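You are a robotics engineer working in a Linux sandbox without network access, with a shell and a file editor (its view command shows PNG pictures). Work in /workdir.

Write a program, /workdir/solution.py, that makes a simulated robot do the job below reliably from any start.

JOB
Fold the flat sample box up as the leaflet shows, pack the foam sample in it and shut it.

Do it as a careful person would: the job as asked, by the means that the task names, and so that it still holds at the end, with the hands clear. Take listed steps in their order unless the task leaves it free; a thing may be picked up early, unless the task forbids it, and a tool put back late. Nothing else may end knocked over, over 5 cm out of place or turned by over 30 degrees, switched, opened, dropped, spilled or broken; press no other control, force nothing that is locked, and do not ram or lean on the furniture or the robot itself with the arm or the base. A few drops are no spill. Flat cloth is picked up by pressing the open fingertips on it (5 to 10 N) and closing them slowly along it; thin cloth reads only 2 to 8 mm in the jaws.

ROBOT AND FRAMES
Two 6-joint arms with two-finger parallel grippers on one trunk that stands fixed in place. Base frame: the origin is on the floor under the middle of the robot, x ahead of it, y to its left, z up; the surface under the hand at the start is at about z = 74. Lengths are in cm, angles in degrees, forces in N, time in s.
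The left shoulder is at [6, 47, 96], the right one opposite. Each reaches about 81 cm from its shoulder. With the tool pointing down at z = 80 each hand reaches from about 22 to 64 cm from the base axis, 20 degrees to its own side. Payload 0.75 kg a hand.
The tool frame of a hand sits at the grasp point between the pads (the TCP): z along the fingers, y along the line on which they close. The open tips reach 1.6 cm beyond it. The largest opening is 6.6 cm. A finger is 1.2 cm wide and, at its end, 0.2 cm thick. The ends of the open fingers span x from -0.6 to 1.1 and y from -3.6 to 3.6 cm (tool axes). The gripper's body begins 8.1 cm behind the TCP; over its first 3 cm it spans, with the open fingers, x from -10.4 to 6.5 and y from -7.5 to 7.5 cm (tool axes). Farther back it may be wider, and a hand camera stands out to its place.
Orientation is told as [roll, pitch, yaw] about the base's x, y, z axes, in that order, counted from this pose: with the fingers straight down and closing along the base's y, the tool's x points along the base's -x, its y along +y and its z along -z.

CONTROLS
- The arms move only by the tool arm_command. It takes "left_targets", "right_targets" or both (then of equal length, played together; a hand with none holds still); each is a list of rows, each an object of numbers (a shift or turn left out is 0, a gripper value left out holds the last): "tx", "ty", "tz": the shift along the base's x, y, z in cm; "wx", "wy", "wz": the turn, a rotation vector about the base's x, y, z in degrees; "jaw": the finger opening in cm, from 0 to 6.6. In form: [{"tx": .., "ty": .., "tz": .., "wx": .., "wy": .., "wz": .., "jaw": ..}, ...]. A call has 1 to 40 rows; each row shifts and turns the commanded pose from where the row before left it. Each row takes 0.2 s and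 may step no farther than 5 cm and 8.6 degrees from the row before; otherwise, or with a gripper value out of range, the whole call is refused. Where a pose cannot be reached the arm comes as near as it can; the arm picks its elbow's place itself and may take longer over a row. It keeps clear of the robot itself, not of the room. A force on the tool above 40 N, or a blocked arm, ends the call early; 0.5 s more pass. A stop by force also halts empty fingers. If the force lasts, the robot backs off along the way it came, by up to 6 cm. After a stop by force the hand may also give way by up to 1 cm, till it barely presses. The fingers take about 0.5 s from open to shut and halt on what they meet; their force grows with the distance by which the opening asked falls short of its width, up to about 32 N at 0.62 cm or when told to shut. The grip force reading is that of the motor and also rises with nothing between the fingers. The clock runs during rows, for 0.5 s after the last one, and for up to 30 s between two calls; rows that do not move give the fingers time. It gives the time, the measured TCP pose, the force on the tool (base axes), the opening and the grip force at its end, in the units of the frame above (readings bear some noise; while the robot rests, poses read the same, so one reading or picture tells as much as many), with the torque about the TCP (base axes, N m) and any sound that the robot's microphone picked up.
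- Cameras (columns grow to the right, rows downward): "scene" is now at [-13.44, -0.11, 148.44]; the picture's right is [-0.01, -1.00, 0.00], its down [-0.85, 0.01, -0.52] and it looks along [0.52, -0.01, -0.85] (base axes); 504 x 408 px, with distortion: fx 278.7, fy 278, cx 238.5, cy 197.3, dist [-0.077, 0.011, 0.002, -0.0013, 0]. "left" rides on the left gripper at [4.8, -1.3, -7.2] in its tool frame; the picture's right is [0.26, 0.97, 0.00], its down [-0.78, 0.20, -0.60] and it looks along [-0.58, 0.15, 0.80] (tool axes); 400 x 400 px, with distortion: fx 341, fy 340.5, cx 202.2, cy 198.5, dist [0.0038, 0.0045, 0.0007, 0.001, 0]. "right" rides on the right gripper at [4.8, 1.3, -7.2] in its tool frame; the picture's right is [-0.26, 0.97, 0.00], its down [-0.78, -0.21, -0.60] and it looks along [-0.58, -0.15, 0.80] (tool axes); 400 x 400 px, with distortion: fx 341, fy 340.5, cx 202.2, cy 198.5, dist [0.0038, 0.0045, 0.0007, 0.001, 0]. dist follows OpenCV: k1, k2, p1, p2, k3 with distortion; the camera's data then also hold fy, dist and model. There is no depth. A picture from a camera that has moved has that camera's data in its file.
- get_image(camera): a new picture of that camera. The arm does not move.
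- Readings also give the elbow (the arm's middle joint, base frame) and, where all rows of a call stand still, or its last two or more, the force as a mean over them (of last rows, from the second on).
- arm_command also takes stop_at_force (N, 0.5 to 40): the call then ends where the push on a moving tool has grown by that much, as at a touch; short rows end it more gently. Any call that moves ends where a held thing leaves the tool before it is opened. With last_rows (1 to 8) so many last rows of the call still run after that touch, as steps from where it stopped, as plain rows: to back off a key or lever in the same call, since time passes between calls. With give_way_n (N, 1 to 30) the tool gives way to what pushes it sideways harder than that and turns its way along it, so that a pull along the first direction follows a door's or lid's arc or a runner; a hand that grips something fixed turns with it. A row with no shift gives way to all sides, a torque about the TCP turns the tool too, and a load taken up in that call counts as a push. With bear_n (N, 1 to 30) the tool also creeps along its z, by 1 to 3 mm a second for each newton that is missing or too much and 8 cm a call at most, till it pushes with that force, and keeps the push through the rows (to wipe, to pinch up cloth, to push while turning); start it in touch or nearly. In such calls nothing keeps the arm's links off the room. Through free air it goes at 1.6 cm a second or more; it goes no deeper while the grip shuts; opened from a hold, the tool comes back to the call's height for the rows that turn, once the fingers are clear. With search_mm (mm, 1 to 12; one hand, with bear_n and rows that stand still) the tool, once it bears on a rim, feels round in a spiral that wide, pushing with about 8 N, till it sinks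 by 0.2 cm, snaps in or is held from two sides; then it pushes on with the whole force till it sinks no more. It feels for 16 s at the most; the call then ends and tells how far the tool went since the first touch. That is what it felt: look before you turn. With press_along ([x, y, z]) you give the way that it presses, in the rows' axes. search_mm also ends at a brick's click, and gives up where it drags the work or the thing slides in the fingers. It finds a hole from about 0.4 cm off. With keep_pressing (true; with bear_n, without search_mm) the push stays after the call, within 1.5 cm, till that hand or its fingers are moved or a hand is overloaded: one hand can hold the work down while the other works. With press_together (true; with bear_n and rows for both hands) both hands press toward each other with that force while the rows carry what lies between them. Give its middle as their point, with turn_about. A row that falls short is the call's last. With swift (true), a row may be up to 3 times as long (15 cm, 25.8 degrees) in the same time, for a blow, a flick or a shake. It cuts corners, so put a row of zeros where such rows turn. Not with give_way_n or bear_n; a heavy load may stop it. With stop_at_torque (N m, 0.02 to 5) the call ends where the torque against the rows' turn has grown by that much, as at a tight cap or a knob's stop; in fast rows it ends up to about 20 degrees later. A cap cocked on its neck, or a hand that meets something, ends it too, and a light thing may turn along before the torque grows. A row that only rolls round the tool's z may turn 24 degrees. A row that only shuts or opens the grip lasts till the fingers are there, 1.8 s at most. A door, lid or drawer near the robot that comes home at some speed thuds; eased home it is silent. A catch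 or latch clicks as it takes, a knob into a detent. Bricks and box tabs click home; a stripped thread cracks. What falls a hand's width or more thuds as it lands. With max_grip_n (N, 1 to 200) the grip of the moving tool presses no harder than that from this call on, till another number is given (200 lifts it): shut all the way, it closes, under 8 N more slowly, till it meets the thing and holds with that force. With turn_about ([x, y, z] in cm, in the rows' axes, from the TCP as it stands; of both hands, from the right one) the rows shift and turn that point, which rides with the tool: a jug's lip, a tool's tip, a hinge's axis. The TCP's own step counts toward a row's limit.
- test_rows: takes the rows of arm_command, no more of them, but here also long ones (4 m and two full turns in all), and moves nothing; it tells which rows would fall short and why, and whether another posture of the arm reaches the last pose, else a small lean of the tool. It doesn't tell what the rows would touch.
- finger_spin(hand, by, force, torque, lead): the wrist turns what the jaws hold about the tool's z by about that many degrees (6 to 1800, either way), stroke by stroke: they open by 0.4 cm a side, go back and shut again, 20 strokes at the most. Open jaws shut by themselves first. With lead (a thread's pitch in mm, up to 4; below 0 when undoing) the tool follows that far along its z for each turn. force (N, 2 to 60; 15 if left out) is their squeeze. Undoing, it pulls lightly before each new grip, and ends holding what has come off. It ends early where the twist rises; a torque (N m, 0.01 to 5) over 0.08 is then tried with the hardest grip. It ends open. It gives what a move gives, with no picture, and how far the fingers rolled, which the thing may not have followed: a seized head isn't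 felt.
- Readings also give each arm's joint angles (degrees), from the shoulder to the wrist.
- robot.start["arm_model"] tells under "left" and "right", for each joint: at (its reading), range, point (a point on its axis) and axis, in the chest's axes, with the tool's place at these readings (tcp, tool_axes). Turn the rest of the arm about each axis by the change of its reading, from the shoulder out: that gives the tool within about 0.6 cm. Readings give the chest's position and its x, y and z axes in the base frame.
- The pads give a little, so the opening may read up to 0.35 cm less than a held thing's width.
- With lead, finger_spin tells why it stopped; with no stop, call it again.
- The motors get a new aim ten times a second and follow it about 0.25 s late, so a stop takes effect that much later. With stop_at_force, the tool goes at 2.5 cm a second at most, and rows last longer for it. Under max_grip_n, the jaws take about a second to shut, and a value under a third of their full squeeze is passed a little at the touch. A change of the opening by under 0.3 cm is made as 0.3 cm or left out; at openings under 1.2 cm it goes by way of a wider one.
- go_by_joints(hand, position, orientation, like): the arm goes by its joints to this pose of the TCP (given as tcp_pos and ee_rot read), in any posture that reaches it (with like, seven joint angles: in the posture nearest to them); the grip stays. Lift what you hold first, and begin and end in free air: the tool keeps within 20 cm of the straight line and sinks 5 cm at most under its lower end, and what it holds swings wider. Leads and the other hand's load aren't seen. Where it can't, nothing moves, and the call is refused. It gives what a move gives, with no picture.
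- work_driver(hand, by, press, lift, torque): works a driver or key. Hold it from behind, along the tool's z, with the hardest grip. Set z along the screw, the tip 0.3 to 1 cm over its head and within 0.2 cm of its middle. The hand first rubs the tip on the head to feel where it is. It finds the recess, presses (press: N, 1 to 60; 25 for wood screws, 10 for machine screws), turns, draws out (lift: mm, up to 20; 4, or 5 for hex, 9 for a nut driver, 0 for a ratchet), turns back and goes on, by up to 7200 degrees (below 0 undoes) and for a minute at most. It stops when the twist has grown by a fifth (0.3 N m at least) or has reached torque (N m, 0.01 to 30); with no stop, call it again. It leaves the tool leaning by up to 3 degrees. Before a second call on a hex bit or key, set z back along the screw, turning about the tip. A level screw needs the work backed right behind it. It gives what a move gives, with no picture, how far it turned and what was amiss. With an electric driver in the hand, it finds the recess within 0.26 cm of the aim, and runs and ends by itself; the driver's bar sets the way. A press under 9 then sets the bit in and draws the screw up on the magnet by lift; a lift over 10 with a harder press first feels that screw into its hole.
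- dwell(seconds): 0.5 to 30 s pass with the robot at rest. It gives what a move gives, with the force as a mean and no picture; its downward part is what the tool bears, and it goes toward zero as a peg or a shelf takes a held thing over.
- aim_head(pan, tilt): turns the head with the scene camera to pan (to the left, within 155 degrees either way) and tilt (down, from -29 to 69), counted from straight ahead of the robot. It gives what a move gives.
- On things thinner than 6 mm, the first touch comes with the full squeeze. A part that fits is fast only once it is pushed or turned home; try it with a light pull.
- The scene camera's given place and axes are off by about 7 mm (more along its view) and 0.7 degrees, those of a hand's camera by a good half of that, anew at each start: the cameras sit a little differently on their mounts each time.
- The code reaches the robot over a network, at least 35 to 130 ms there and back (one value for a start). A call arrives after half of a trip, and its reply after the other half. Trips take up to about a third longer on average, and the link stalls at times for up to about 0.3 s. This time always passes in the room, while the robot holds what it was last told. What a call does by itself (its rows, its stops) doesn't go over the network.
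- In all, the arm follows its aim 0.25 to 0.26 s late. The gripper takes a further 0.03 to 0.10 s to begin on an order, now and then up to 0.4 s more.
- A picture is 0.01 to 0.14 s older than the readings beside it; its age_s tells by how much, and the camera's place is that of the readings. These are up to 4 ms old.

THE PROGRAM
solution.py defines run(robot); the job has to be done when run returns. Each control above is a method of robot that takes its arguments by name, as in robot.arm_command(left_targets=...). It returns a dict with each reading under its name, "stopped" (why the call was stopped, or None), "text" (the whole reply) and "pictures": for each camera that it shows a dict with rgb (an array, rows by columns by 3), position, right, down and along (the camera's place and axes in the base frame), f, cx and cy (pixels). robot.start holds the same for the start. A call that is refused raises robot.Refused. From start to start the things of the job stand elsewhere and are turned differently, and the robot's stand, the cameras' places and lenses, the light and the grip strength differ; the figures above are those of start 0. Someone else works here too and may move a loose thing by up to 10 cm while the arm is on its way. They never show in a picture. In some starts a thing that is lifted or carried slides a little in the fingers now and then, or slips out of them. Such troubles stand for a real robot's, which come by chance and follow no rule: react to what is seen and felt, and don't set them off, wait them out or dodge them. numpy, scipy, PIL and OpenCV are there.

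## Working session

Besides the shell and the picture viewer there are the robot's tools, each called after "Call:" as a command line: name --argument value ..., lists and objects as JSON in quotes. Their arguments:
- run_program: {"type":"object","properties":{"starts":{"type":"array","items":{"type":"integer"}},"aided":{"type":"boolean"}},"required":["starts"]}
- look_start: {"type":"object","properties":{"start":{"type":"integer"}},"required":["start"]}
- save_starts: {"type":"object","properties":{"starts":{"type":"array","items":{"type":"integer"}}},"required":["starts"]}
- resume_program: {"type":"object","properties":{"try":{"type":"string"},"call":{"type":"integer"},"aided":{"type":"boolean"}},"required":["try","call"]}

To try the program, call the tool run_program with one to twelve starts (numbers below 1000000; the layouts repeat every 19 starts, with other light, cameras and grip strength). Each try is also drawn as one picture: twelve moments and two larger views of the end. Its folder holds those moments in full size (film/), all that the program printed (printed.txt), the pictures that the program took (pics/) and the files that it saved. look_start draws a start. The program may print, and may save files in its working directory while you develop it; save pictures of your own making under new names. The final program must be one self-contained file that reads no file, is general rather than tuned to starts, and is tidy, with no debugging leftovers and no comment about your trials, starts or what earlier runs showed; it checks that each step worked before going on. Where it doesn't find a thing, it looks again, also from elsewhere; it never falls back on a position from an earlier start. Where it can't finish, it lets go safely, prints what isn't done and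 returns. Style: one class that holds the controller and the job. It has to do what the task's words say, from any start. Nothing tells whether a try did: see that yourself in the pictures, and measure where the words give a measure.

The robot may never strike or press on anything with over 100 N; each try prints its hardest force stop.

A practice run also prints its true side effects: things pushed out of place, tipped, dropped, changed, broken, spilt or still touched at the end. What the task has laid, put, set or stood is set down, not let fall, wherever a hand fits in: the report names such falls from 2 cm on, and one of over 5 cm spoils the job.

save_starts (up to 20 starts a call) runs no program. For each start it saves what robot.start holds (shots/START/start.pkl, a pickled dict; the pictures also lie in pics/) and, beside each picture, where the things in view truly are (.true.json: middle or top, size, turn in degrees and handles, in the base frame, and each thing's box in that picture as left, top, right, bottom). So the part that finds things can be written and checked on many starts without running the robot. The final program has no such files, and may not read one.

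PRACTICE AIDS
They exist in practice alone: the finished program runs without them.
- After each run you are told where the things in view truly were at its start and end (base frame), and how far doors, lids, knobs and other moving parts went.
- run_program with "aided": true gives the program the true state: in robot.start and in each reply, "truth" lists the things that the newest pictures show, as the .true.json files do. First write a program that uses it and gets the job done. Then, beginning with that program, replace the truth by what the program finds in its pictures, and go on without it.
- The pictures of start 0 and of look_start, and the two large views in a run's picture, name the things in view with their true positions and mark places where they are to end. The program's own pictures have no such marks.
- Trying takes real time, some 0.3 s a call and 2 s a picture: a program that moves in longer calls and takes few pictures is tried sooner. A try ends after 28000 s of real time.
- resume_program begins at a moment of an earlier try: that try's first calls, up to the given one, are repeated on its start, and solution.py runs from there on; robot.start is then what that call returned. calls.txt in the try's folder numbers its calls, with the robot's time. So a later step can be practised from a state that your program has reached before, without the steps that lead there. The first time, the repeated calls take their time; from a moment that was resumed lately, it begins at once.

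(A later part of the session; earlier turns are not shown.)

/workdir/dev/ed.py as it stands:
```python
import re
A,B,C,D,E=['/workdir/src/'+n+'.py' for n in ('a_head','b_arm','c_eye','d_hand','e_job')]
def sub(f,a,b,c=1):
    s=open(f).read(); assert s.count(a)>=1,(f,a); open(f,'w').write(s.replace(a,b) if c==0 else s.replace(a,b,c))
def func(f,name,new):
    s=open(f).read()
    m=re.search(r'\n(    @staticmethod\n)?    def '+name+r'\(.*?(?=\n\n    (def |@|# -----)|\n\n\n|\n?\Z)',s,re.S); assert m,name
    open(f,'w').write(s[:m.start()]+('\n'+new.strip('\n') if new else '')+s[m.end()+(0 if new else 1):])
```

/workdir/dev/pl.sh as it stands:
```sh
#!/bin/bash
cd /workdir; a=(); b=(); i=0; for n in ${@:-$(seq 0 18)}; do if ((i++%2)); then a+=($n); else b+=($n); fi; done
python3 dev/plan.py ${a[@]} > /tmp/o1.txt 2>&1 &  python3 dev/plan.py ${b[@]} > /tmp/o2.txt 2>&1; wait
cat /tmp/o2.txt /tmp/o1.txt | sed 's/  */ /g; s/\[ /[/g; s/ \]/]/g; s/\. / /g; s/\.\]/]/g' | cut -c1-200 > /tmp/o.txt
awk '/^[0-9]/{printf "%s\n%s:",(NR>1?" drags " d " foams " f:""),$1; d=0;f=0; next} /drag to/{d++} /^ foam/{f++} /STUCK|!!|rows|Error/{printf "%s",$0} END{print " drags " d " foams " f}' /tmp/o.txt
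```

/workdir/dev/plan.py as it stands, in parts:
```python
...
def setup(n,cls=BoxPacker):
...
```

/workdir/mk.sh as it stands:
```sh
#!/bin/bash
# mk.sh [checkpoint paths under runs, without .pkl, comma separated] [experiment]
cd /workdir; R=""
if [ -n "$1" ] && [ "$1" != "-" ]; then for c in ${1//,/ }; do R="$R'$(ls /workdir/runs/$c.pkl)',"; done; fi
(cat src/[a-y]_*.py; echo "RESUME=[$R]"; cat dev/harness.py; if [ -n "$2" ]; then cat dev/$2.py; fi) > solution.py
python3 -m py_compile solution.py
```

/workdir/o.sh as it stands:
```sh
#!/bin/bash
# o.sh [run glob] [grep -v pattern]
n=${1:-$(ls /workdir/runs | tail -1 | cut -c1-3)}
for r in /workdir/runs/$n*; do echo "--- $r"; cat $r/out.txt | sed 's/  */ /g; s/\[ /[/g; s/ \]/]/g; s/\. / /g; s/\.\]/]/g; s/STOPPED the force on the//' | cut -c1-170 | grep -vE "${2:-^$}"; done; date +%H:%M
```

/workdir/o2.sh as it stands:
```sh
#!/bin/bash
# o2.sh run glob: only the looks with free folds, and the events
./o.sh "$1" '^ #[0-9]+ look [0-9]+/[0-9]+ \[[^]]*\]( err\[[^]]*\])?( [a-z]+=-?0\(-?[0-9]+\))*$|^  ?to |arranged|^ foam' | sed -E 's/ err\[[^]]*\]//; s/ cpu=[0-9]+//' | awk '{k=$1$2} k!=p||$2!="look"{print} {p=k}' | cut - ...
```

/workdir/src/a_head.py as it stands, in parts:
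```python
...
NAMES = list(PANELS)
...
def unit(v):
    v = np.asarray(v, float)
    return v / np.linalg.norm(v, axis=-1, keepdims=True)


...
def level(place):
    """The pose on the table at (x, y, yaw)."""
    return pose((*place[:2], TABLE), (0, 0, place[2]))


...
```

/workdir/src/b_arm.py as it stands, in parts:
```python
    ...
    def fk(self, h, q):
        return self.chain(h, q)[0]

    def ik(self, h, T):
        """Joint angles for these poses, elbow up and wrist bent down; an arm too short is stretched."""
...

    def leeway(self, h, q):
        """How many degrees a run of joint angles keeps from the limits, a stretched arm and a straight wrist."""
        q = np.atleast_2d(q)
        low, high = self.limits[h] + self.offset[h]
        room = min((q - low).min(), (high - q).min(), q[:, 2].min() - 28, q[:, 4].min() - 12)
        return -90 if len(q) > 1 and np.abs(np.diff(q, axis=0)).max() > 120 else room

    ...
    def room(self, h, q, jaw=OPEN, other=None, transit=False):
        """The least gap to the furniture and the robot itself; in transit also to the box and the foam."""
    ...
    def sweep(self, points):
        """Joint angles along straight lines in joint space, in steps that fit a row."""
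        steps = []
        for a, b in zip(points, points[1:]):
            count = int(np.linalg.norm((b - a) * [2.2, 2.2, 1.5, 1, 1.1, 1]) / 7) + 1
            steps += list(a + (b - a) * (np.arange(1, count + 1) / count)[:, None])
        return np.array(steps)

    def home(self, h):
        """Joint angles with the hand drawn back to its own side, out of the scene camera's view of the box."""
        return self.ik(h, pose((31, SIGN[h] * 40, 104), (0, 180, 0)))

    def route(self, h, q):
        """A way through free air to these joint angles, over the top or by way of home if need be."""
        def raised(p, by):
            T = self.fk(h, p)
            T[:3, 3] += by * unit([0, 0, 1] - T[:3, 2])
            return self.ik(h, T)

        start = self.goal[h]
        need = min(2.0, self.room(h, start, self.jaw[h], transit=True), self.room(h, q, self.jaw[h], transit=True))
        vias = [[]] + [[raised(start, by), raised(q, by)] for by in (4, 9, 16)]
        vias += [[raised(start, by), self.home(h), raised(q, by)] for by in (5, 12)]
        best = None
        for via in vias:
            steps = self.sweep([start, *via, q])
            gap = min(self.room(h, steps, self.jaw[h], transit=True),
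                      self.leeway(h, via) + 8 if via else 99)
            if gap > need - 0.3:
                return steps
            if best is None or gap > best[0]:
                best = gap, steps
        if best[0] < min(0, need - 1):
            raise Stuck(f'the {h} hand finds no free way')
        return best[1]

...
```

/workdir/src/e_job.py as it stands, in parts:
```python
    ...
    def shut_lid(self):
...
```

```bash
cd /workdir && cat > /tmp/d17.py <<'E'
import sys; sys.argv=['x']
exec(open('/workdir/dev/plan.py').read().split("if __name__")[0])
class S2(Sim):
    def route(s,h,q):
        try: return super().route(h,q)
        except Stuck:
            print('start',s.goal[h],'goal',q, s.flip)
            print('rooms',s.room(h,s.goal[h],s.jaw[h],transit=True),s.room(h,q,s.jaw[h],transit=True))
            def raised(p, by):
                T = s.fk(h, p); T[:3, 3] += by * unit([0, 0, 1] - T[:3, 2]); return s.ik(h, T)
            start=s.goal[h]
            vias = [[]] + [[raised(start, by), raised(q, by)] for by in (4, 9, 16)]
            vias += [[raised(start, by), s.home(h), raised(q, by)] for by in (5, 12)]
            for via in vias:
                st=s.sweep([start,*via,q]); print(np.array([s.room(h,p,s.jaw[h],transit=True) for p in st]).round(1), s.leeway(h,via) if via else '', np.array(via))
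            raise
for place in ((31.9,-1.2,0),):
    b=setup(17,S2); b.box=level(place); b.foam=None; b.packed=True
    b.fold.update(dict.fromkeys(NAMES,90.)); b.fold.update(back=12,lid=22,flap=67)
    try: b.shut_lid()
    except Stuck as e: print(e)
E
python3 /tmp/d17.py
```

```text
    arranged shut [31.9 -1.2  0. ] rate 2.7 0s
start [  24.2   18.6  135.3   95.2   50.2 -148.5] goal [52.9 20.1 93.1  9.3 56.7 48.5] {'left': 1, 'right': 0}
rooms 6.676538666230213 1.801119127394319
[ 6.1  5.5  5.1  4.6  4.2  3.8  3.4  3.1  2.8  2.5  2.3  2.1  2.   1.9  1.8  1.8  1.8  1.9  2.1  2.   1.6  1.2  0.9  0.5  0.2 -0.   0.2  0.5  0.9  1.4  1.9  2.4  2.9  1.8]  []
[7.  7.5 8.1 8.7 8.2 7.7 7.2 6.8 6.4 6.  5.7 5.5 5.2 5.  4.8 4.6 4.5 4.4 4.3 4.2 4.2 4.2 4.2 4.2 4.2 4.1 4.  4.  4.  4.1 4.2 4.5 4.8 5.2 5.1 4.2 3.4 2.  1.8] -90 [[  20.6   10.8  136.5   86.7   51.8 -140. ]
 [  52.6   16.9   90.     8.8   63.    49.3]]
[ 7.   7.5  8.1  8.9  9.8 10.7 11.7 12.7 12.2 11.7 11.3 10.9 10.6 10.2  9.9  9.7  9.4  9.2  9.1  9.   8.9  8.8  8.7  8.7  8.7  8.7  8.8  8.9  9.   9.   9.   9.   9.1  9.2  9.4  9.7  9.3  8.3  7.3  6.3  4.7  3.2  1.9
  1.8] -90 [[  15.9    1.7  136.3   76.5   56.1 -129.2]
 [  52.1   13.9   84.6    8.4   71.3   50.1]]
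[ 6.9  7.5  8.3  9.3 10.5 11.6 12.9 14.1 15.3 16.6 17.8 19.  18.6 18.3 18.  17.7 17.4 17.1 16.9 16.7 16.5 16.4 16.2 16.1 16.  16.  16.  15.9 16.  16.  16.1 16.1 16.  16.1 16.1 16.1 16.2 16.3 16.4 16.5 16.6 16.3 15.7
 15.2 14.8 10.8  7.4  5.   3.6  2.5  1.5  1.8] -90 [[   8.8   -8.6  132.9   65.5   65.6 -116.3]
 [  51.5   12.1   73.9    8.1   83.9   51.3]]
[ 7.   7.5  8.   8.7  9.5  9.6  9.9 10.2 10.6 11.  11.5 12.1 12.7 13.4 14.1 14.9 15.8 16.7 17.6 18.3 19.  19.7 20.4 21.  21.6 22.2 22.9 23.7 24.5 25.4 26.4 27.3 28.4 28.1 27.9 26.9 25.5 24.  22.6 21.1 19.7 18.3 16.9
 15.4 13.8 12.3 10.9  9.6  8.6  7.7  3.9  2.2  1.8] -90 [[  19.7    8.9  136.6   84.6   52.5 -137.8]
 [  15.6  -18.7  113.2   -0.    85.5   15.6]
 [  52.5   16.2   89.1    8.7   64.7   49.4]]
[ 6.9  7.4  8.2  9.  10.  11.  12.1 13.1 14.2 15.3 15.5 15.8 16.1 16.5 16.9 17.4 18.  18.6 19.4 20.  20.6 21.  21.3 21.7 22.1 22.5 23.1 23.6 24.3 25.  25.8 26.6 27.5 28.4 28.5 28.6 27.6 26.5 25.4 24.4 23.3 22.2 21.2
 20.1 18.9 17.8 16.8 16.  15.3 14.7 12.7  9.2  6.3  4.5  3.   1.8  1.8] -90 [[  12.9   -3.1  135.3   71.2   59.7 -123.2]
 [  15.6  -18.7  113.2   -0.    85.5   15.6]
 [  51.8   12.8   80.5    8.2   76.6   50.6]]
the right hand finds no free way
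```

```bash
cd /workdir && cat > /tmp/e.py <<'E'
exec(open('dev/ed.py').read())
F=B if 'def leeway' in open(B).read() else A
sub(F,"def leeway(self, h, q):","def leeway(self, h, q, grace=0):")
sub(F,"q[:, 2].min() - 28, q[:, 4].min() - 12)","q[:, 2].min() - 28 + grace, q[:, 4].min() - 12 + grace)")
sub(B,"""            gap = min(self.room(h, steps, self.jaw[h], transit=True),
                      self.leeway(h, via) + 8 if via else 99)
""","""            gap = min([self.room(h, steps, self.jaw[h], transit=True)] + [self.leeway(h, p, 8) for p in via])
""")
E
python3 /tmp/e.py && ./mk.sh - && dev/pl.sh 17 5 0 3
```

```text
17: rows 2695 drags 5 foams 2
0: rows 3311 drags 10 foams 3
5: !! left leeway -0 room 1.8 ['travel:450', 'go_home:1180', 'drag:1338', 'drag:36', 'arrange:1283'] rows 3525 drags 10 foams 4
3: rows 3422 drags 11 foams 4
```

Call:
run_program --starts '[43,38,40,42,44,45,47,48]' --aided true

```text
start 43: the program ran to its end; ended at 380 s after 163 calls; force stops 0; side effects: none; picture: runs/085_start43/film.png
truly, at the start (base frame, cm): flat sample box middle [32.0, 28.4, 74.1], turned -6.0 degrees; foam sample middle [38.2, -4.1, 75.7], turned 107.0 degrees; flat sample box inside top [32.0, 28.6, 74.2], turned -6.0 degrees; flat sample box inner wall middle [30.3, 11.3, 74.1], turned to -0.0 degrees (shut 90.0, open 0.0); flat sample box lid middle [34.3, 51.1, 74.1], turned to 0.0 degrees (shut 90.0, open 0.0); flat sample box wall top middle [30.6, 14.1, 74.1], turned to -0.0 degrees (shut 90.0, open 0.0); flat sample box back wall middle [33.2, 40.0, 74.1], turned to -0.0 degrees (shut 90.0, open 0.0); flat sample box front wall middle [30.9, 16.9, 74.1], turned to -0.0 degrees (shut 90.0, open 0.0); flat sample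 box left lid wing middle [23.1, 52.6, 74.1], turned to 0.0 degrees (shut 90.0, open 0.0); flat sample box right lid wing middle [45.6, 50.4, 74.1], turned to 0.0 degrees (shut 90.0, open 0.0); flat sample box left back ear middle [21.1, 41.1, 74.1], turned to 0.0 degrees (shut 90.0, open 0.0); flat sample box lid flap middle [35.4, 61.8, 74.1], turned to 0.0 degrees (shut 90.0, open 0.0); flat sample box right back ear middle [45.3, 38.7, 74.1], turned to 0.0 degrees (shut 90.0, open 0.0); flat sample box right front ear middle [43.0, 15.6, 74.1], turned to -0.0 degrees (shut 90.0, open 0.0); flat sample box left side middle [19.9, 29.7, 74.1], turned to 0.0 degrees (shut 90.0, open 0.0); flat sample box right side middle [44.2, 27.2, 74.1], turned to 0.0 degrees (shut 90.0, open 0.0)
truly, at the end (base frame, cm): flat sample box middle [39.4, -0.8, 74.1], turned 16.0 degrees; foam sample middle [58.8, -26.0, 75.7], turned 45.0 degrees; flat sample box inside top [39.4, -0.7, 74.2], turned 16.0 degrees; flat sample box lid flap middle [30.1, 31.4, 74.1], turned to 0.0 degrees (shut 90.0, open 0.0); flat sample box lid middle [33.1, 21.0, 74.1], turned to -0.0 degrees (shut 90.0, open 0.0); flat sample box right lid wing middle [43.8, 24.5, 74.1], turned to 0.3 degrees (shut 90.0, open 0.0); flat sample box left lid wing middle [22.1, 18.3, 74.5], turned to 11.7 degrees (shut 90.0, open 0.0); leaflet for the sample box middle [61.3, 31.2, 87.3], turned -95.0 degrees; flat sample box left front ear middle [31.1, -15.4, 74.8], turned to 1.1 degrees (shut 90.0, open 0.0); yellow t-shirt middle [25.9, -68.9, 77.5], its own corners (two of the hem, then the upper outer ends) [[17.9, -68.4, 74.2], [25.6, -66.5, 74.1], [27.7, -78.9, 74.1], [19.9, -61.7, 74.3]], the middle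 of its top edge [35.2, -74.1, 74.2], 18% lying open; flat sample box inner wall middle [44.2, -17.4, 74.2], turned to -0.0 degrees (shut 90.0, open 0.0); flat sample box wall top middle [43.4, -14.7, 74.1], turned to 0.4 degrees (shut 90.0, open 0.0); flat sample box right back ear middle [45.7, 12.9, 76.7], turned to 0.2 degrees (shut 90.0, open 0.0); flat sample box back wall middle [36.2, 10.3, 74.1], turned to 0.0 degrees (shut 90.0, open 0.0); flat sample box front wall middle [42.6, -12.0, 74.1], turned to 0.4 degrees (shut 90.0, open 0.0); flat sample box left back ear middle [24.6, 6.8, 74.8], turned to 0.4 degrees (shut 90.0, open 0.0)
truly, parts that move: flat sample box inner wall turns from 90 (shut) to 0 (open) degrees: -0 at the start, -0 to -0 on the way, -0 at the end; flat sample box lid turns from 90 (shut) to 0 (open) degrees: 0 at the start, -0.3 to 9.2 on the way, -0 at the end; flat sample box wall top turns from 90 (shut) to 0 (open) degrees: -0 at the start, -0 to 0.5 on the way, 0.4 at the end; flat sample box back wall turns from 90 (shut) to 0 (open) degrees: -0 at the start, -0.6 to 1.7 on the way, 0 at the end; flat sample box front wall turns from 90 (shut) to 0 (open) degrees: -0 at the start, -0 to 0.6 on the way, 0.4 at the end; flat sample box left lid wing turns from 90 (shut) to 0 (open) degrees: 0 at the start, 0 to 26.4 on the way, 11.7 at the end; flat sample box right lid wing turns from 90 (shut) to 0 (open) degrees: 0 at the start, 0 to 0.3 on the way, 0.3 at the end; flat sample box left back ear turns from 90 (shut) to 0 (open) degrees: 0 at the start, 0 to 0.5 on the way, 0.4 at the end
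While raising the sides: the left hand has no room.
While raising the sides: the left hand has no room.
While raising the sides: the left hand has no room.
While raising the sides: the left hand has no room.

start 38: the program ran to its end; ended at 1217 s after 525 calls; force stops 1, the hardest at 48 N; side effects: none; picture: runs/085_start38/film.png
truly, at the start (base frame, cm): flat sample box middle [31.4, 1.5, 74.1], turned -12.0 degrees; foam sample middle [34.4, -22.8, 75.8], turned 118.0 degrees; flat sample box inside top [31.5, 1.6, 74.2], turned -12.0 degrees; flat sample box back wall middle [33.8, 12.8, 74.1], turned to -0.0 degrees (shut 90.0, open 0.0); flat sample box right back ear middle [45.7, 10.2, 74.1], turned to 0.0 degrees (shut 90.0, open 0.0); flat sample box lid middle [36.1, 23.8, 74.1], turned to 0.0 degrees (shut 90.0, open 0.0); flat sample box right lid wing middle [47.2, 21.8, 74.1], turned to 0.0 degrees (shut 90.0, open 0.0); leaflet for the sample box middle [61.8, 8.8, 87.3], turned -92.0 degrees; flat sample box right side middle [43.4, -1.0, 74.1], turned to 0.0 degrees (shut 90.0, open 0.0); flat sample box left back ear middle [21.9, 15.2, 74.1], turned to 0.0 degrees (shut 90.0, open 0.0); flat sample box left lid wing middle [25.1, 26.4, 74.1], turned to 0.0 degrees (shut 90.0, open 0.0); flat sample box lid flap middle [38.3, 34.3, 74.1], turned to 0.0 degrees (shut 90.0, open 0.0); flat sample box inner wall middle [27.9, -15.4, 74.1], turned to -0.0 degrees (shut 90.0, open 0.0); flat sample box wall top middle [28.5, -12.6, 74.1], turned to -0.0 degrees (shut 90.0, open 0.0); flat sample box front wall middle [29.1, -9.9, 74.1], turned to -0.0 degrees (shut 90.0, open 0.0); flat sample box left side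 middle [19.5, 4.0, 74.1], turned to 0.0 degrees (shut 90.0, open 0.0)
truly, at the end (base frame, cm): flat sample box middle [36.9, -0.5, 74.1], turned 3.0 degrees; flat sample box wall top middle [37.4, -9.2, 79.3], turned to 93.1 degrees (shut 90.0, open 0.0); flat sample box inner wall middle [37.4, -8.9, 76.7], turned to 86.0 degrees (shut 90.0, open 0.0); flat sample box back wall middle [36.4, 8.6, 76.7], turned to 87.8 degrees (shut 90.0, open 0.0); flat sample box lid flap middle [37.3, -8.6, 76.5], turned to 85.6 degrees (shut 90.0, open 0.0); flat sample box left back ear middle [29.6, 7.9, 76.7], turned to 89.5 degrees (shut 90.0, open 0.0); flat sample box right back ear middle [43.3, 8.6, 76.7], turned to 89.5 degrees (shut 90.0, open 0.0)
truly, parts that move: flat sample box back wall turns from 90 (shut) to 0 (open) degrees: -0 at the start, -8.1 to 90.5 on the way, 87.8 at the end; flat sample box right back ear turns from 90 (shut) to 0 (open) degrees: 0 at the start, -21.3 to 154.8 on the way, 89.5 at the end; flat sample box lid turns from 90 (shut) to 0 (open) degrees: 0 at the start, -5.7 to 94.2 on the way, 94.2 at the end; flat sample box right lid wing turns from 90 (shut) to 0 (open) degrees: 0 at the start, 0 to 153.4 on the way, 89.3 at the end; flat sample box right side turns from 90 (shut) to 0 (open) degrees: 0 at the start, 0 to 146.9 on the way, 89.5 at the end; flat sample box left back ear turns from 90 (shut) to 0 (open) degrees: 0 at the start, -27.7 to 156.1 on the way, 89.5 at the end; flat sample box left lid wing turns from 90 (shut) to 0 (open) degrees: 0 at the start, 0 to 151.4 on the way, 88.4 at the end; flat sample box lid flap turns from 90 (shut) to 0 (open) degrees: 0 at the start, -53.6 to 129 on the way, 85.6 at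 the end
While bending the back wall, wings and flap: a move ended early: stopped in row 25 (left hand): the force on the tool passed its limit at 48 N (the readings are from after the stop); the commanded pose is now the measured one.
The box is folded, packed and shut.

start 40: the program ran to its end; ended at 1035 s after 434 calls; force stops 0; side effects: none; picture: runs/085_start40/film.png
truly, at the start (base frame, cm): flat sample box middle [30.5, 9.8, 74.1], turned 8.0 degrees; foam sample middle [43.5, -16.6, 75.7], turned -27.0 degrees; flat sample box inside top [30.5, 9.9, 74.2], turned 8.0 degrees; flat sample box back wall middle [28.9, 21.3, 74.1], turned to -0.0 degrees (shut 90.0, open 0.0); flat sample box right side middle [42.6, 11.5, 74.1], turned to 0.0 degrees (shut 90.0, open 0.0); flat sample box right back ear middle [41.0, 22.9, 74.1], turned to 0.0 degrees (shut 90.0, open 0.0); flat sample box front wall middle [32.1, -1.6, 74.1], turned to -0.0 degrees (shut 90.0, open 0.0); flat sample box inner wall middle [32.8, -7.2, 74.1], turned to -0.0 degrees (shut 90.0, open 0.0); flat sample box wall top middle [32.5, -4.4, 74.1], turned to -0.0 degrees (shut 90.0, open 0.0); flat sample box right front ear middle [44.1, -0.1, 74.1], turned to -0.0 degrees (shut 90.0, open 0.0); flat sample box lid middle [27.4, 32.4, 74.1], turned to 0.0 degrees (shut 90.0, open 0.0); flat sample box right lid wing middle [38.6, 34.3, 74.1], turned to 0.0 degrees (shut 90.0, open 0.0); leaflet for the sample box middle [63.7, 19.7, 87.3], turned -93.0 degrees; flat sample box lid flap middle [25.9, 43.1, 74.1], turned to 0.0 degrees (shut 90.0, open 0.0)
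truly, at the end (base frame, cm): flat sample box middle [36.8, -3.9, 74.1], turned 4.0 degrees; foam sample middle [30.2, -35.0, 75.7], turned 1.0 degrees; flat sample box inside top [36.7, -3.8, 74.2], turned 4.0 degrees; flat sample box lid flap middle [34.7, 24.4, 86.0], turned to 66.8 degrees (shut 90.0, open 0.0); flat sample box left lid wing middle [26.0, 16.0, 81.2], turned to 89.7 degrees (shut 90.0, open 0.0); flat sample box lid middle [35.2, 17.5, 79.3], turned to 24.2 degrees (shut 90.0, open 0.0); flat sample box right lid wing middle [44.4, 17.4, 81.2], turned to 91.4 degrees (shut 90.0, open 0.0); flat sample box wall top middle [37.4, -12.7, 79.3], turned to 89.0 degrees (shut 90.0, open 0.0); flat sample box front wall middle [37.4, -12.9, 76.7], turned to 89.5 degrees (shut 90.0, open 0.0); flat sample box inner wall middle [37.4, -12.4, 76.7], turned to 90.2 degrees (shut 90.0, open 0.0); flat sample box right front ear middle [44.1, -12.2, 76.7], turned to 89.6 degrees (shut 90.0, open 0.0); leaflet for the sample box middle [63.7, 19.7, 87.3], turned -93.0 degrees; flat sample box back wall middle [35.9, 7.6, 74.4], turned to 7.4 degrees (shut 90.0, open 0.0)
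truly, parts that move: flat sample box back wall turns from 90 (shut) to 0 (open) degrees: -0 at the start, -7.3 to 71.6 on the way, 7.4 at the end; flat sample box right side turns from 90 (shut) to 0 (open) degrees: 0 at the start, 0 to 141.9 on the way, 89.8 at the end; flat sample box right back ear turns from 90 (shut) to 0 (open) degrees: 0 at the start, -8.5 to 155.6 on the way, 87.1 at the end; flat sample box front wall turns from 90 (shut) to 0 (open) degrees: -0 at the start, -0.1 to 90.5 on the way, 89.5 at the end; flat sample box inner wall turns from 90 (shut) to 0 (open) degrees: -0 at the start, -0 to 106.9 on the way, 90.2 at the end; flat sample box wall top turns from 90 (shut) to 0 (open) degrees: -0 at the start, -0 to 99.4 on the way, 89 at the end; flat sample box right front ear turns from 90 (shut) to 0 (open) degrees: -0 at the start, -8.5 to 154.9 on the way, 89.6 at the end; flat sample box lid turns from 90 (shut) to 0 (open) degrees: 0 at the start, -5 to 72.4 on the way, 24.2 at the end
While packing the foam: the foam is not where it was.
While packing the foam: the foam is not where it was.
While packing the foam: the foam is not where it was.
While packing the foam: the foam is not where it was.

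start 42: the program ran to its end; ended at 1118 s after 468 calls; force stops 0; side effects: none; picture: runs/085_start42/film.png
truly, at the start (base frame, cm): flat sample box middle [36.2, 4.1, 74.1], turned 10.0 degrees; foam sample middle [36.8, -24.4, 75.7], turned 47.0 degrees; flat sample box inside top [36.2, 4.3, 74.2], turned 10.0 degrees; flat sample box back wall middle [34.1, 15.5, 74.1], turned to -0.0 degrees (shut 90.0, open 0.0); flat sample box right back ear middle [46.1, 17.6, 74.1], turned to 0.0 degrees (shut 90.0, open 0.0); flat sample box right side middle [48.2, 6.3, 74.1], turned to 0.0 degrees (shut 90.0, open 0.0); flat sample box lid middle [32.1, 26.5, 74.1], turned to 0.0 degrees (shut 90.0, open 0.0); flat sample box right lid wing middle [43.2, 28.9, 74.1], turned to 0.0 degrees (shut 90.0, open 0.0); flat sample box left back ear middle [22.2, 13.3, 74.1], turned to 0.0 degrees (shut 90.0, open 0.0); flat sample box left side middle [24.2, 2.0, 74.1], turned to 0.0 degrees (shut 90.0, open 0.0); flat sample box left lid wing middle [20.9, 24.9, 74.1], turned to 0.0 degrees (shut 90.0, open 0.0); flat sample box inner wall middle [39.2, -12.8, 74.1], turned to -0.0 degrees (shut 90.0, open 0.0); flat sample box left front ear middle [26.2, -9.5, 74.1], turned to -0.0 degrees (shut 90.0, open 0.0); flat sample box front wall middle [38.2, -7.3, 74.1], turned to -0.0 degrees (shut 90.0, open 0.0); flat sample box wall top middle [38.7, -10.0, 74.1], turned to -0.0 degrees (shut 90.0, open 0.0); flat sample box right front ear middle [50.2, -5.2, 74.1], turned to -0.0 degrees (shut 90.0, open 0.0)
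truly, at the end (base frame, cm): flat sample box middle [38.0, -3.7, 74.1], turned -1.0 degrees; foam sample middle [37.9, -3.1, 75.9], turned 178.0 degrees; flat sample box inside top [38.0, -3.6, 74.2], turned -1.0 degrees; flat sample box lid flap middle [38.4, 13.2, 95.9], turned to 57.1 degrees (shut 90.0, open 0.0); flat sample box lid middle [38.4, 11.7, 86.1], turned to 23.0 degrees (shut 90.0, open 0.0); flat sample box left lid wing middle [29.0, 10.1, 87.1], turned to 89.2 degrees (shut 90.0, open 0.0); flat sample box inner wall middle [37.7, -15.6, 78.1], turned to 64.4 degrees (shut 90.0, open 0.0); flat sample box front wall middle [37.7, -15.1, 75.1], turned to 21.4 degrees (shut 90.0, open 0.0); flat sample box left front ear middle [30.8, -12.3, 77.0], turned to 87.8 degrees (shut 90.0, open 0.0); flat sample box right lid wing middle [47.5, 9.6, 87.1], turned to 91.4 degrees (shut 90.0, open 0.0); flat sample box right front ear middle [44.8, -12.7, 77.0], turned to 87.8 degrees (shut 90.0, open 0.0); flat sample box back wall middle [38.3, 7.0, 76.0], turned to 47.5 degrees (shut 90.0, open 0.0); flat sample box left back ear middle [31.1, 5.0, 76.9], turned to 95.0 degrees (shut 90.0, open 0.0)
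truly, parts that move: flat sample box back wall turns from 90 (shut) to 0 (open) degrees: -0 at the start, -6.9 to 99.4 on the way, 47.5 at the end; flat sample box right back ear turns from 90 (shut) to 0 (open) degrees: 0 at the start, -20.9 to 157.2 on the way, 90.1 at the end; flat sample box right side turns from 90 (shut) to 0 (open) degrees: 0 at the start, 0 to 146.6 on the way, 83.6 at the end; flat sample box lid turns from 90 (shut) to 0 (open) degrees: 0 at the start, -4.9 to 39.4 on the way, 23 at the end; flat sample box right lid wing turns from 90 (shut) to 0 (open) degrees: 0 at the start, 0 to 157.1 on the way, 91.4 at the end; flat sample box left back ear turns from 90 (shut) to 0 (open) degrees: 0 at the start, -26.2 to 160.4 on the way, 95 at the end; flat sample box left side turns from 90 (shut) to 0 (open) degrees: 0 at the start, 0 to 148.5 on the way, 84.3 at the end; flat sample box left lid wing turns from 90 (shut) to 0 (open) degrees: 0 at the start, 0 to 153.6 on the way, 89.2 at the end
While folding the front wall: a move ended early: out of reach.
While bending the back wall, wings and flap: a move ended early: out of reach.
While bending the back wall, wings and flap: a move ended early: out of reach.
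While bending the back wall, wings and flap: a move ended early: out of reach.
While shutting the lid: the box does not look as it should.
While shutting the lid: the box does not look as it should.
While shutting the lid: the box does not look as it should.
While shutting the lid: the box does not look as it should.

start 44: the program ran to its end; ended at 1231 s after 557 calls; force stops 0; side effects: none; picture: runs/085_start44/film.png
truly, at the start (base frame, cm): flat sample box middle [27.3, 14.5, 74.1], turned 10.0 degrees; foam sample middle [35.4, -12.2, 75.7], turned -176.0 degrees; flat sample box inside top [27.3, 14.7, 74.2], turned 10.0 degrees; leaflet for the sample box middle [60.1, 24.4, 87.3], turned -94.0 degrees; flat sample box right back ear middle [37.3, 27.9, 74.1], turned to 0.0 degrees (shut 90.0, open 0.0); flat sample box right lid wing middle [34.5, 39.3, 74.1], turned to 0.0 degrees (shut 90.0, open 0.0); flat sample box right side middle [39.3, 16.6, 74.1], turned to 0.0 degrees (shut 90.0, open 0.0); flat sample box back wall middle [25.3, 25.9, 74.1], turned to -0.0 degrees (shut 90.0, open 0.0); flat sample box lid middle [23.4, 37.0, 74.1], turned to 0.0 degrees (shut 90.0, open 0.0); flat sample box inner wall middle [30.2, -2.4, 74.1], turned to -0.0 degrees (shut 90.0, open 0.0); flat sample box wall top middle [29.8, 0.3, 74.1], turned to -0.0 degrees (shut 90.0, open 0.0); flat sample box front wall middle [29.3, 3.1, 74.1], turned to -0.0 degrees (shut 90.0, open 0.0); flat sample box lid flap middle [21.6, 47.6, 74.1], turned to 0.0 degrees (shut 90.0, open 0.0); flat sample box right front ear middle [41.3, 5.1, 74.1], turned to -0.0 degrees (shut 90.0, open 0.0)
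truly, at the end (base frame, cm): flat sample box middle [35.9, 0.1, 74.1], turned 5.0 degrees; leaflet for the sample box middle [60.1, 24.4, 87.3], turned -94.0 degrees; flat sample box wall top middle [36.7, -8.6, 79.3], turned to 87.3 degrees (shut 90.0, open 0.0); flat sample box front wall middle [36.7, -8.8, 76.7], turned to 89.5 degrees (shut 90.0, open 0.0); flat sample box inner wall middle [36.6, -8.3, 76.8], turned to 91.9 degrees (shut 90.0, open 0.0); flat sample box right front ear middle [43.3, -8.0, 76.7], turned to 89.6 degrees (shut 90.0, open 0.0); yellow t-shirt middle [25.9, -73.9, 77.5], its own corners (two of the hem, then the upper outer ends) [[17.9, -73.4, 74.2], [25.6, -71.5, 74.1], [27.7, -83.9, 74.1], [19.9, -66.7, 74.3]], the middle of its top edge [35.2, -79.1, 74.2], 18% lying open
truly, parts that move: flat sample box right back ear turns from 90 (shut) to 0 (open) degrees: 0 at the start, -15.2 to 154.3 on the way, 89 at the end; flat sample box right lid wing turns from 90 (shut) to 0 (open) degrees: 0 at the start, 0 to 153.7 on the way, 89.9 at the end; flat sample box right side turns from 90 (shut) to 0 (open) degrees: 0 at the start, 0 to 147.7 on the way, 89.5 at the end; flat sample box back wall turns from 90 (shut) to 0 (open) degrees: -0 at the start, -8 to 78.8 on the way, 78.8 at the end; flat sample box lid turns from 90 (shut) to 0 (open) degrees: 0 at the start, -5.7 to 94.1 on the way, 94.1 at the end; flat sample box inner wall turns from 90 (shut) to 0 (open) degrees: -0 at the start, -0 to 106.4 on the way, 91.9 at the end; flat sample box wall top turns from 90 (shut) to 0 (open) degrees: -0 at the start, -0 to 99.3 on the way, 87.3 at the end; flat sample box front wall turns from 90 (shut) to 0 (open) degrees: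 -0 at the start, -0.1 to 90.5 on the way, 89.5 at the end
The box is folded, packed and shut.

start 45: the program ran to its end; ended at 898 s after 375 calls; force stops 0; side effects: none; picture: runs/085_start45/film.png
truly, at the start (base frame, cm): flat sample box middle [34.3, 19.0, 74.1], turned 17.0 degrees; foam sample middle [37.7, -7.3, 75.7], turned -173.0 degrees; flat sample box inside top [34.2, 19.1, 74.2], turned 17.0 degrees; flat sample box right back ear middle [42.5, 33.6, 74.1], turned to 0.0 degrees (shut 90.0, open 0.0); flat sample box back wall middle [30.9, 30.1, 74.1], turned to -0.0 degrees (shut 90.0, open 0.0); flat sample box right lid wing middle [38.3, 44.5, 74.1], turned to 0.0 degrees (shut 90.0, open 0.0); flat sample box lid middle [27.6, 40.8, 74.1], turned to 0.0 degrees (shut 90.0, open 0.0); flat sample box right side middle [45.9, 22.6, 74.1], turned to 0.0 degrees (shut 90.0, open 0.0); leaflet for the sample box middle [65.1, 33.0, 87.3], turned -83.0 degrees; flat sample box left front ear middle [26.0, 4.3, 74.1], turned to -0.0 degrees (shut 90.0, open 0.0); flat sample box lid flap middle [24.4, 51.1, 74.1], turned to 0.0 degrees (shut 90.0, open 0.0); flat sample box inner wall middle [39.3, 2.6, 74.1], turned to -0.0 degrees (shut 90.0, open 0.0); flat sample box wall top middle [38.5, 5.2, 74.1], turned to -0.0 degrees (shut 90.0, open 0.0); flat sample box front wall middle [37.7, 8.0, 74.1], turned to -0.0 degrees (shut 90.0, open 0.0); flat sample box left side middle [22.6, 15.4, 74.1], turned to 0.0 degrees (shut 90.0, open 0.0); flat sample box right front ear middle [49.3, 11.5, 74.1], turned to -0.0 degrees (shut 90.0, open 0.0)
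truly, at the end (base frame, cm): flat sample box middle [31.5, 1.4, 74.1], turned 1.0 degrees; flat sample box inside top [31.5, 1.5, 74.2], turned 1.0 degrees; yellow t-shirt middle [30.9, -68.9, 77.5], its own corners (two of the hem, then the upper outer ends) [[23.0, -68.4, 74.2], [30.6, -66.5, 74.1], [32.7, -78.8, 74.1], [24.9, -61.7, 74.3]], the middle of its top edge [40.2, -74.1, 74.2], 18% lying open; flat sample box back wall middle [31.4, 10.4, 76.7], turned to 87.8 degrees (shut 90.0, open 0.0); leaflet for the sample box middle [65.1, 33.0, 87.3], turned -83.0 degrees; flat sample box right back ear middle [38.3, 10.2, 76.7], turned to 89.5 degrees (shut 90.0, open 0.0); flat sample box wall top middle [31.6, -7.4, 79.3], turned to 90.8 degrees (shut 90.0, open 0.0); flat sample box front wall middle [31.6, -7.6, 76.7], turned to 89.5 degrees (shut 90.0, open 0.0); flat sample box inner wall middle [31.6, -7.1, 76.7], turned to 88.5 degrees (shut 90.0, open 0.0); flat sample box right front ear middle [38.3, -7.3, 76.7], turned to 89.6 degrees (shut 90.0, open 0.0)
truly, parts that move: flat sample box right back ear turns from 90 (shut) to 0 (open) degrees: 0 at the start, -12.8 to 155.6 on the way, 89.5 at the end; flat sample box back wall turns from 90 (shut) to 0 (open) degrees: -0 at the start, -3.1 to 90.5 on the way, 87.8 at the end; flat sample box right lid wing turns from 90 (shut) to 0 (open) degrees: 0 at the start, 0 to 153.9 on the way, 90.1 at the end; flat sample box lid turns from 90 (shut) to 0 (open) degrees: 0 at the start, -5.2 to 94.3 on the way, 94.2 at the end; flat sample box right side turns from 90 (shut) to 0 (open) degrees: 0 at the start, 0 to 146.6 on the way, 89.5 at the end; flat sample box left front ear turns from 90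 (shut) to 0 (open) degrees: -0 at the start, -22.1 to 156.4 on the way, 89.6 at the end; flat sample box lid flap turns from 90 (shut) to 0 (open) degrees: 0 at the start, -19.8 to 118.9 on the way, 92.1 at the end; flat sample box inner wall turns from 90 (shut) to 0 (open) degrees: -0 at the start, -0 to 106.7 on the way, 88.5 at the end
The box is folded, packed and shut.

start 47: the program ran to its end; ended at 1152 s after 489 calls; force stops 0; side effects: none; picture: runs/085_start47/film.png
truly, at the start (base frame, cm): flat sample box middle [35.4, 13.5, 74.1], turned 2.0 degrees; foam sample middle [39.8, -20.0, 75.7], turned -135.0 degrees; flat sample box inside top [35.4, 13.6, 74.2], turned 2.0 degrees; flat sample box inner wall middle [36.0, -3.7, 74.1], turned to -0.0 degrees (shut 90.0, open 0.0); flat sample box left front ear middle [23.6, 1.5, 74.1], turned to -0.0 degrees (shut 90.0, open 0.0); flat sample box wall top middle [35.9, -0.9, 74.1], turned to -0.0 degrees (shut 90.0, open 0.0); flat sample box front wall middle [35.8, 1.9, 74.1], turned to -0.0 degrees (shut 90.0, open 0.0); flat sample box left side middle [23.2, 13.1, 74.1], turned to 0.0 degrees (shut 90.0, open 0.0); flat sample box right front ear middle [48.0, 2.3, 74.1], turned to -0.0 degrees (shut 90.0, open 0.0); flat sample box back wall middle [35.0, 25.1, 74.1], turned to -0.0 degrees (shut 90.0, open 0.0); flat sample box left back ear middle [22.9, 24.6, 74.1], turned to 0.0 degrees (shut 90.0, open 0.0); flat sample box right side middle [47.6, 13.9, 74.1], turned to 0.0 degrees (shut 90.0, open 0.0); flat sample box right back ear middle [47.2, 25.4, 74.1], turned to 0.0 degrees (shut 90.0, open 0.0); flat sample box lid middle [34.7, 36.3, 74.1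], turned to 0.0 degrees (shut 90.0, open 0.0); leaflet for the sample box middle [64.5, 18.8, 87.3], turned -87.0 degrees; flat sample box left lid wing middle [23.4, 36.3, 74.1], turned to 0.0 degrees (shut 90.0, open 0.0)
truly, at the end (base frame, cm): flat sample box middle [31.3, 1.8, 74.1], turned -2.0 degrees; flat sample box wall top middle [31.0, -6.9, 79.3], turned to 90.3 degrees (shut 90.0, open 0.0); flat sample box front wall middle [31.0, -7.2, 76.7], turned to 89.5 degrees (shut 90.0, open 0.0); flat sample box inner wall middle [31.0, -6.7, 76.7], turned to 88.9 degrees (shut 90.0, open 0.0); flat sample box right front ear middle [37.7, -7.2, 76.7], turned to 89.6 degrees (shut 90.0, open 0.0)
truly, parts that move: flat sample box inner wall turns from 90 (shut) to 0 (open) degrees: -0 at the start, -0 to 106.4 on the way, 88.9 at the end; flat sample box left front ear turns from 90 (shut) to 0 (open) degrees: -0 at the start, -17.7 to 157.1 on the way, 89.6 at the end; flat sample box wall top turns from 90 (shut) to 0 (open) degrees: -0 at the start, -0 to 100.9 on the way, 90.3 at the end; flat sample box front wall turns from 90 (shut) to 0 (open) degrees: -0 at the start, -0 to 90.5 on the way, 89.5 at the end; flat sample box left side turns from 90 (shut) to 0 (open) degrees: 0 at the start, -0.1 to 145.7 on the way, 89.5 at the end; flat sample box right front ear turns from 90 (shut) to 0 (open) degrees: -0 at the start, -16.4 to 156.8 on the way, 89.6 at the end; flat sample box back wall turns from 90 (shut) to 0 (open) degrees: -0 at the start, -7.1 to 86.3 on the way, 86.3 at the end; flat sample box left back ear turns from 90 (shut) to 0 (open) degrees: 0 at the start, -17.6 to 157.9 on the way, 89.4 at the end
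While bending the back wall, wings and flap: the left hand has no room.
The box is folded, packed and shut.

start 48: the program ran to its end; ended at 920 s after 383 calls; force stops 0; side effects: none; picture: runs/085_start48/film.png
truly, at the start (base frame, cm): flat sample box middle [32.6, 22.8, 74.1], turned 12.0 degrees; foam sample middle [39.5, -5.2, 75.7], turned 98.0 degrees; flat sample box inside top [32.6, 22.9, 74.2], turned 12.0 degrees; flat sample box right back ear middle [42.1, 36.7, 74.1], turned to 0.0 degrees (shut 90.0, open 0.0); flat sample box right lid wing middle [38.7, 47.9, 74.1], turned to 0.0 degrees (shut 90.0, open 0.0); flat sample box back wall middle [30.1, 34.1, 74.1], turned to -0.0 degrees (shut 90.0, open 0.0); flat sample box inner wall middle [36.3, 6.0, 74.1], turned to -0.0 degrees (shut 90.0, open 0.0); flat sample box lid middle [27.8, 45.1, 74.1], turned to 0.0 degrees (shut 90.0, open 0.0); flat sample box left front ear middle [23.2, 8.8, 74.1], turned to -0.0 degrees (shut 90.0, open 0.0); flat sample box wall top middle [35.7, 8.7, 74.1], turned to -0.0 degrees (shut 90.0, open 0.0); flat sample box right side middle [44.5, 25.4, 74.1], turned to 0.0 degrees (shut 90.0, open 0.0); flat sample box front wall middle [35.1, 11.5, 74.1], turned to -0.0 degrees (shut 90.0, open 0.0); flat sample box lid flap middle [25.4, 55.6, 74.1], turned to 0.0 degrees (shut 90.0, open 0.0); flat sample box left side middle [20.7, 20.2, 74.1], turned to 0.0 degrees (shut 90.0, open 0.0); flat sample box right front ear middle [47.0, 14.0, 74.1], turned to -0.0 degrees (shut 90.0, open 0.0); leaflet for the sample box middle [67.3, 20.8, 87.3], turned -87.0 degrees
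truly, at the end (base frame, cm): flat sample box middle [32.3, -5.1, 74.1], turned 2.0 degrees; flat sample box wall top middle [32.6, -13.9, 79.3], turned to 90.2 degrees (shut 90.0, open 0.0); flat sample box front wall middle [32.6, -14.1, 76.7], turned to 89.5 degrees (shut 90.0, open 0.0); flat sample box inner wall middle [32.6, -13.6, 76.7], turned to 89.0 degrees (shut 90.0, open 0.0); yellow t-shirt middle [30.9, -68.9, 77.5], its own corners (two of the hem, then the upper outer ends) [[22.9, -68.4, 74.2], [30.6, -66.5, 74.1], [32.7, -78.9, 74.1], [24.9, -61.7, 74.3]], the middle of its top edge [40.2, -74.1, 74.2], 18% lying open; flat sample box right front ear middle [39.3, -13.6, 76.7], turned to 89.6 degrees (shut 90.0, open 0.0); flat sample box lid middle [32.3, -4.6, 79.0], turned to 94.0 degrees (shut 90.0, open 0.0); flat sample box left side middle [22.7, -5.4, 76.7], turned to 89.9 degrees (shut 90.0, open 0.0); flat sample box back wall middle [32.0, 3.9, 76.7], turned to 87.8 degrees (shut 90.0, open 0.0)
truly, parts that move: flat sample box right back ear turns from 90 (shut) to 0 (open) degrees: 0 at the start, -20 to 155.4 on the way, 89.5 at the end; flat sample box right lid wing turns from 90 (shut) to 0 (open) degrees: 0 at the start, 0 to 154.7 on the way, 90.6 at the end; flat sample box back wall turns from 90 (shut) to 0 (open) degrees: -0 at the start, -6.9 to 90.5 on the way, 87.8 at the end; flat sample box inner wall turns from 90 (shut) to 0 (open) degrees: -0 at the start, -0 to 106.9 on the way, 89 at the end; flat sample box lid turns from 90 (shut) to 0 (open) degrees: 0 at the start, -5 to 94.3 on the way, 94 at the end; flat sample box left front ear turns from 90 (shut) to 0 (open) degrees: -0 at the start, -22.7 to 153.7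 on the way, 87.1 at the end; flat sample box wall top turns from 90 (shut) to 0 (open) degrees: -0 at the start, -0 to 102.7 on the way, 90.2 at the end; flat sample box right side turns from 90 (shut) to 0 (open) degrees: 0 at the start, 0 to 149.2 on the way, 89.5 at the end
The box is folded, packed and shut.
```

```bash
cd /workdir && ./o2.sh '085_start43' | tail -22; ./o2.sh '085_start40' | tail -22;  ./o2.sh '085_start42' | sed -n '/fold_front/,$p'
```

```text
 #126 look 297/5 [36.7 0.1 15.5] fs=82 ffe=2 fbe=4(-0)
 drag to [39.4 -1.2 15]
 #136 look 311/6 [38.6 -0.9 15.8] fs=82 ffe=2 fbe=3(-0)
 #160 look 318/8 [39.4 -0.7 15.6] fs=81 ffe=1 fbe=2(0) ns=13 nw=8(12)
 drag to [41.2 1.2 31]
 LET GO <run_path>.Stuck: the left hand has no room
== raise_sides2 call 160 t=371
 #161 look 316/8 [39.4 -0.7 15.6] fs=81 ffe=0 fbe=2(0) ns=13 nw=8(12)
 drag to [41.2 1.2 31]
 LET GO <run_path>.Stuck: the left hand has no room
== raise_sides3 call 161 t=371
 #162 look 318/8 [39.4 -0.7 15.6] fs=81 ffe=1 fbe=3(0) ns=13 nw=8(12)
 drag to [41.2 1.2 31]
 LET GO <run_path>.Stuck: the left hand has no room
== raise_sides4 call 162 t=371
 #163 look 318/8 [39.4 -0.7 15.6] fs=81 ffe=1 fbe=2(0) ns=13 nw=7(12)
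 drag to [41.2 1.2 31]
 LET GO <run_path>.Stuck: the left hand has no room
== raise_sides5 call 163 t=371
end 163 370.9
#163 final [39.4 -0.8 16.1] nfe=1 nw=12
06:02
== pack_foam call 399 t=950
 #400 look 557/2 [35.7 2.5 3.4] back=4(8) lid=28(24)
 carry foam [29.6 -35.1 -178.5]
 LET GO <run_path>.Stuck: the foam is not where it was
== pack_foam2 call 405 t=965
 #406 look 557/2 [35.7 2.5 3.4] back=5(8) lid=28(24)
 carry foam [29.6 -35.1 -178.5]
 LET GO <run_path>.Stuck: the foam is not where it was
== pack_foam3 call 411 t=980
 #412 look 557/2 [35.7 2.5 3.4] back=4(8) lid=28(24)
 drag to [36.2 -4 4]
 #423 look 555/1 [36.2 -4.1 3.4] back=2(7) lid=31(24)
 carry foam [29.6 -35.1 -178.5]
 LET GO <run_path>.Stuck: the foam is not where it was
== pack_foam4 call 428 t=1020
 #429 look 555/1 [36.2 -4.1 3.3] back=2(7) lid=31(24)
 carry foam [29.6 -35.1 -178.5]
 LET GO <run_path>.Stuck: the foam is not where it was
== pack_foam5 call 434 t=1035
end 434 1035.4
#434 final [36.7 -3.9 4.2] front=90 top=89 inner=90 back=7 lid=24 flap=67 ffe=90 fw=91 nw=90
06:02
== fold_front call 232 t=541
 #233 look 458/2 [36.7 -12.2 -9] front=3(0) inner=-4(-0)
 drag to [37.5 1.2 11]
 #243 look 390/2 [37.2 1.3 11] front=4(0) inner=-5(-0)
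 #263 look 283/6 [36.6 1 11.6] front=45(44) inner=-2(1)
 #273 look 232/15 [36.7 1 12.3] top=90(74) inner=90(106)
 LET GO <run_path>.Stuck: a move ended early: out of reach
== fold_front2 call 297 t=660
 #298 look 381/2 [36.6 0.7 12.3] front=88(90) top=90(73) inner=88(104)
== prepare_lid call 298 t=660
 #299 look 382/2 [36.6 0.6 12.6] top=90(73) inner=88(104) back=4(-0) lid=-4(0) flap=-2(0) fw=-0(1) nw=-0(1)
 drag to [36.2 -1 6]
 #301 look 379/2 [36.6 0.6 12.6] top=90(73) inner=88(104)
 #311 look 407/3 [36.4 -0.8 6.3] top=90(73) inner=88(104) back=4(-0) lid=-4(0) flap=-3(0) fw=0(1) nw=-3(1)
 #313 look 377/4 [36.4 -0.8 6.4] top=90(73) inner=88(104)
 #334 look 373/13 [36.7 -0.4 5] top=90(73) inner=88(107) back=30(26) lid=15(18) flap=4(3) fw=1(1) nw=-1(1)
 #345 look 429/17 [36.5 -0.3 5.3] top=90(74) inner=88(107) back=26(26) lid=19(18) flap=-1(-3) fw=89(92) nw=1(1)
 LET GO <run_path>.Stuck: a move ended early: out of reach
== prepare_lid2 call 353 t=807
 #354 look 378/58 [36.4 -1 4.9] front=88(52) top=90(50) inner=88(61) back=27(26) lid=17(18) flap=-1(-3) fw=90(92) nw=1(1)
 #356 look 381/59 [36.5 -1 5] front=88(52) top=90(50) inner=88(61)
 LET GO <run_path>.Stuck: a move ended early: out of reach
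== prepare_lid3 call 364 t=847
 #365 look 451/54 [36.2 1.9 5] front=88(12) top=90(47) inner=88(64) back=25(26) lid=18(18) flap=-2(-3) fw=89(92) nw=1(1)
 #367 look 393/50 [36.2 2 5] front=88(12) top=90(47) inner=88(64)
 LET GO <run_path>.Stuck: a move ended early: out of reach
== prepare_lid4 call 376 t=887
 #377 look 438/42 [36.4 0.1 4.3] front=88(12) top=90(44) inner=88(55) back=25(25) lid=17(17) flap=-2(-3) fw=89(92) nw=1(1)
 drag to [36.2 5 -8]
 #380 look 405/55 [36.4 0.1 4.4] front=88(12) top=90(44) inner=88(55)
 #390 look 416/41 [36.1 5 -7.7] top=90(44) inner=88(55) back=25(25) lid=17(17) flap=1(-3) fw=89(91) nw=3(1)
 #392 look 368/28 [36.1 5 -7.6] front=88(12) top=90(44) inner=88(55)
 #408 look 378/20 [38 5.8 -1.4] front=88(13) top=90(44) inner=88(55) back=27(27) lid=20(19) flap=-4(-5) fw=90(91) nw=93(89)
 #416 look 450/28 [37.8 5.9 -1.5] front=88(12) top=90(44) inner=88(55) back=8(12) lid=23(18) flap=61(65) fw=89(91) nw=92(89)
== pack_foam call 419 t=994
 #420 look 526/48 [37.7 4.8 -2] top=90(42) inner=88(53) back=8(11) lid=22(18)
 carry foam [34.9 -40.7 -45]
 #441 look 524/52 [37.7 4.8 -1.9] front=88(12) inner=88(53) back=8(11) lid=22(18)
== shut_lid call 441 t=1031
 #442 look 523/50 [37.7 4.8 -2] front=88(12) inner=88(53) back=7(11) lid=22(18) flap=62(65)
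 #444 look 523/72 [37.7 4.8 -2] front=88(12) inner=88(53)
 #454 look 250/159 [37.5 4.5 -1] front=88(15) inner=88(64) back=71(38) lid=7(30) flap=61(65)
 #456 look 143/86 [38 -4.7 -4.4] front=88(36) inner=88(66) back=86(97) lid=62(22) flap=59(62) fbe=87(150) nfe=88(108) nbe=94(160)
 #457 look 177/97 [37.9 -4.6 -4.1] front=88(36) inner=88(66) back=85(99) lid=44(20) flap=70(61) fbe=87(153) nfe=88(108) nbe=94(160
 LET GO <run_path>.Stuck: the box does not look as it should
== shut_lid2 call 462 t=1093
 #463 look 113/121 [38.4 3.1 -53.2] front=88(21) inner=88(64) back=97(48) lid=50(23) flap=70(57)
 #464 look 114/123 [38.4 3.1 -53.3] front=88(21) inner=88(64) back=97(48) lid=50(23) flap=70(57)
 LET GO <run_path>.Stuck: the box does not look as it should
== shut_lid3 call 464 t=1093
 #465 look 112/122 [38.4 3.1 -53.3] front=88(21) inner=88(64) back=97(48) lid=50(23) flap=70(57)
 #466 look 114/122 [38.4 3.1 -53.4] front=88(21) inner=88(64) back=97(48) lid=50(23) flap=70(57)
 LET GO <run_path>.Stuck: the box does not look as it should
== shut_lid4 call 466 t=1093
 #467 look 113/123 [38.4 3.1 -53.6] front=88(21) inner=88(64) back=97(48) lid=49(23) flap=70(57)
 #468 look 128/140 [38.4 3.1 -53.5] front=88(21) inner=88(64) back=96(48) lid=38(23) flap=71(57)
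 LET GO <run_path>.Stuck: the box does not look as it should
== shut_lid5 call 468 t=1093
end 468 1092.8
#468 final [38 -3.6 -1.3] front=21 inner=64 back=48 lid=23 flap=57 ffe=88 fw=91 nfe=88 nbe=95 nw=89
06:02
```

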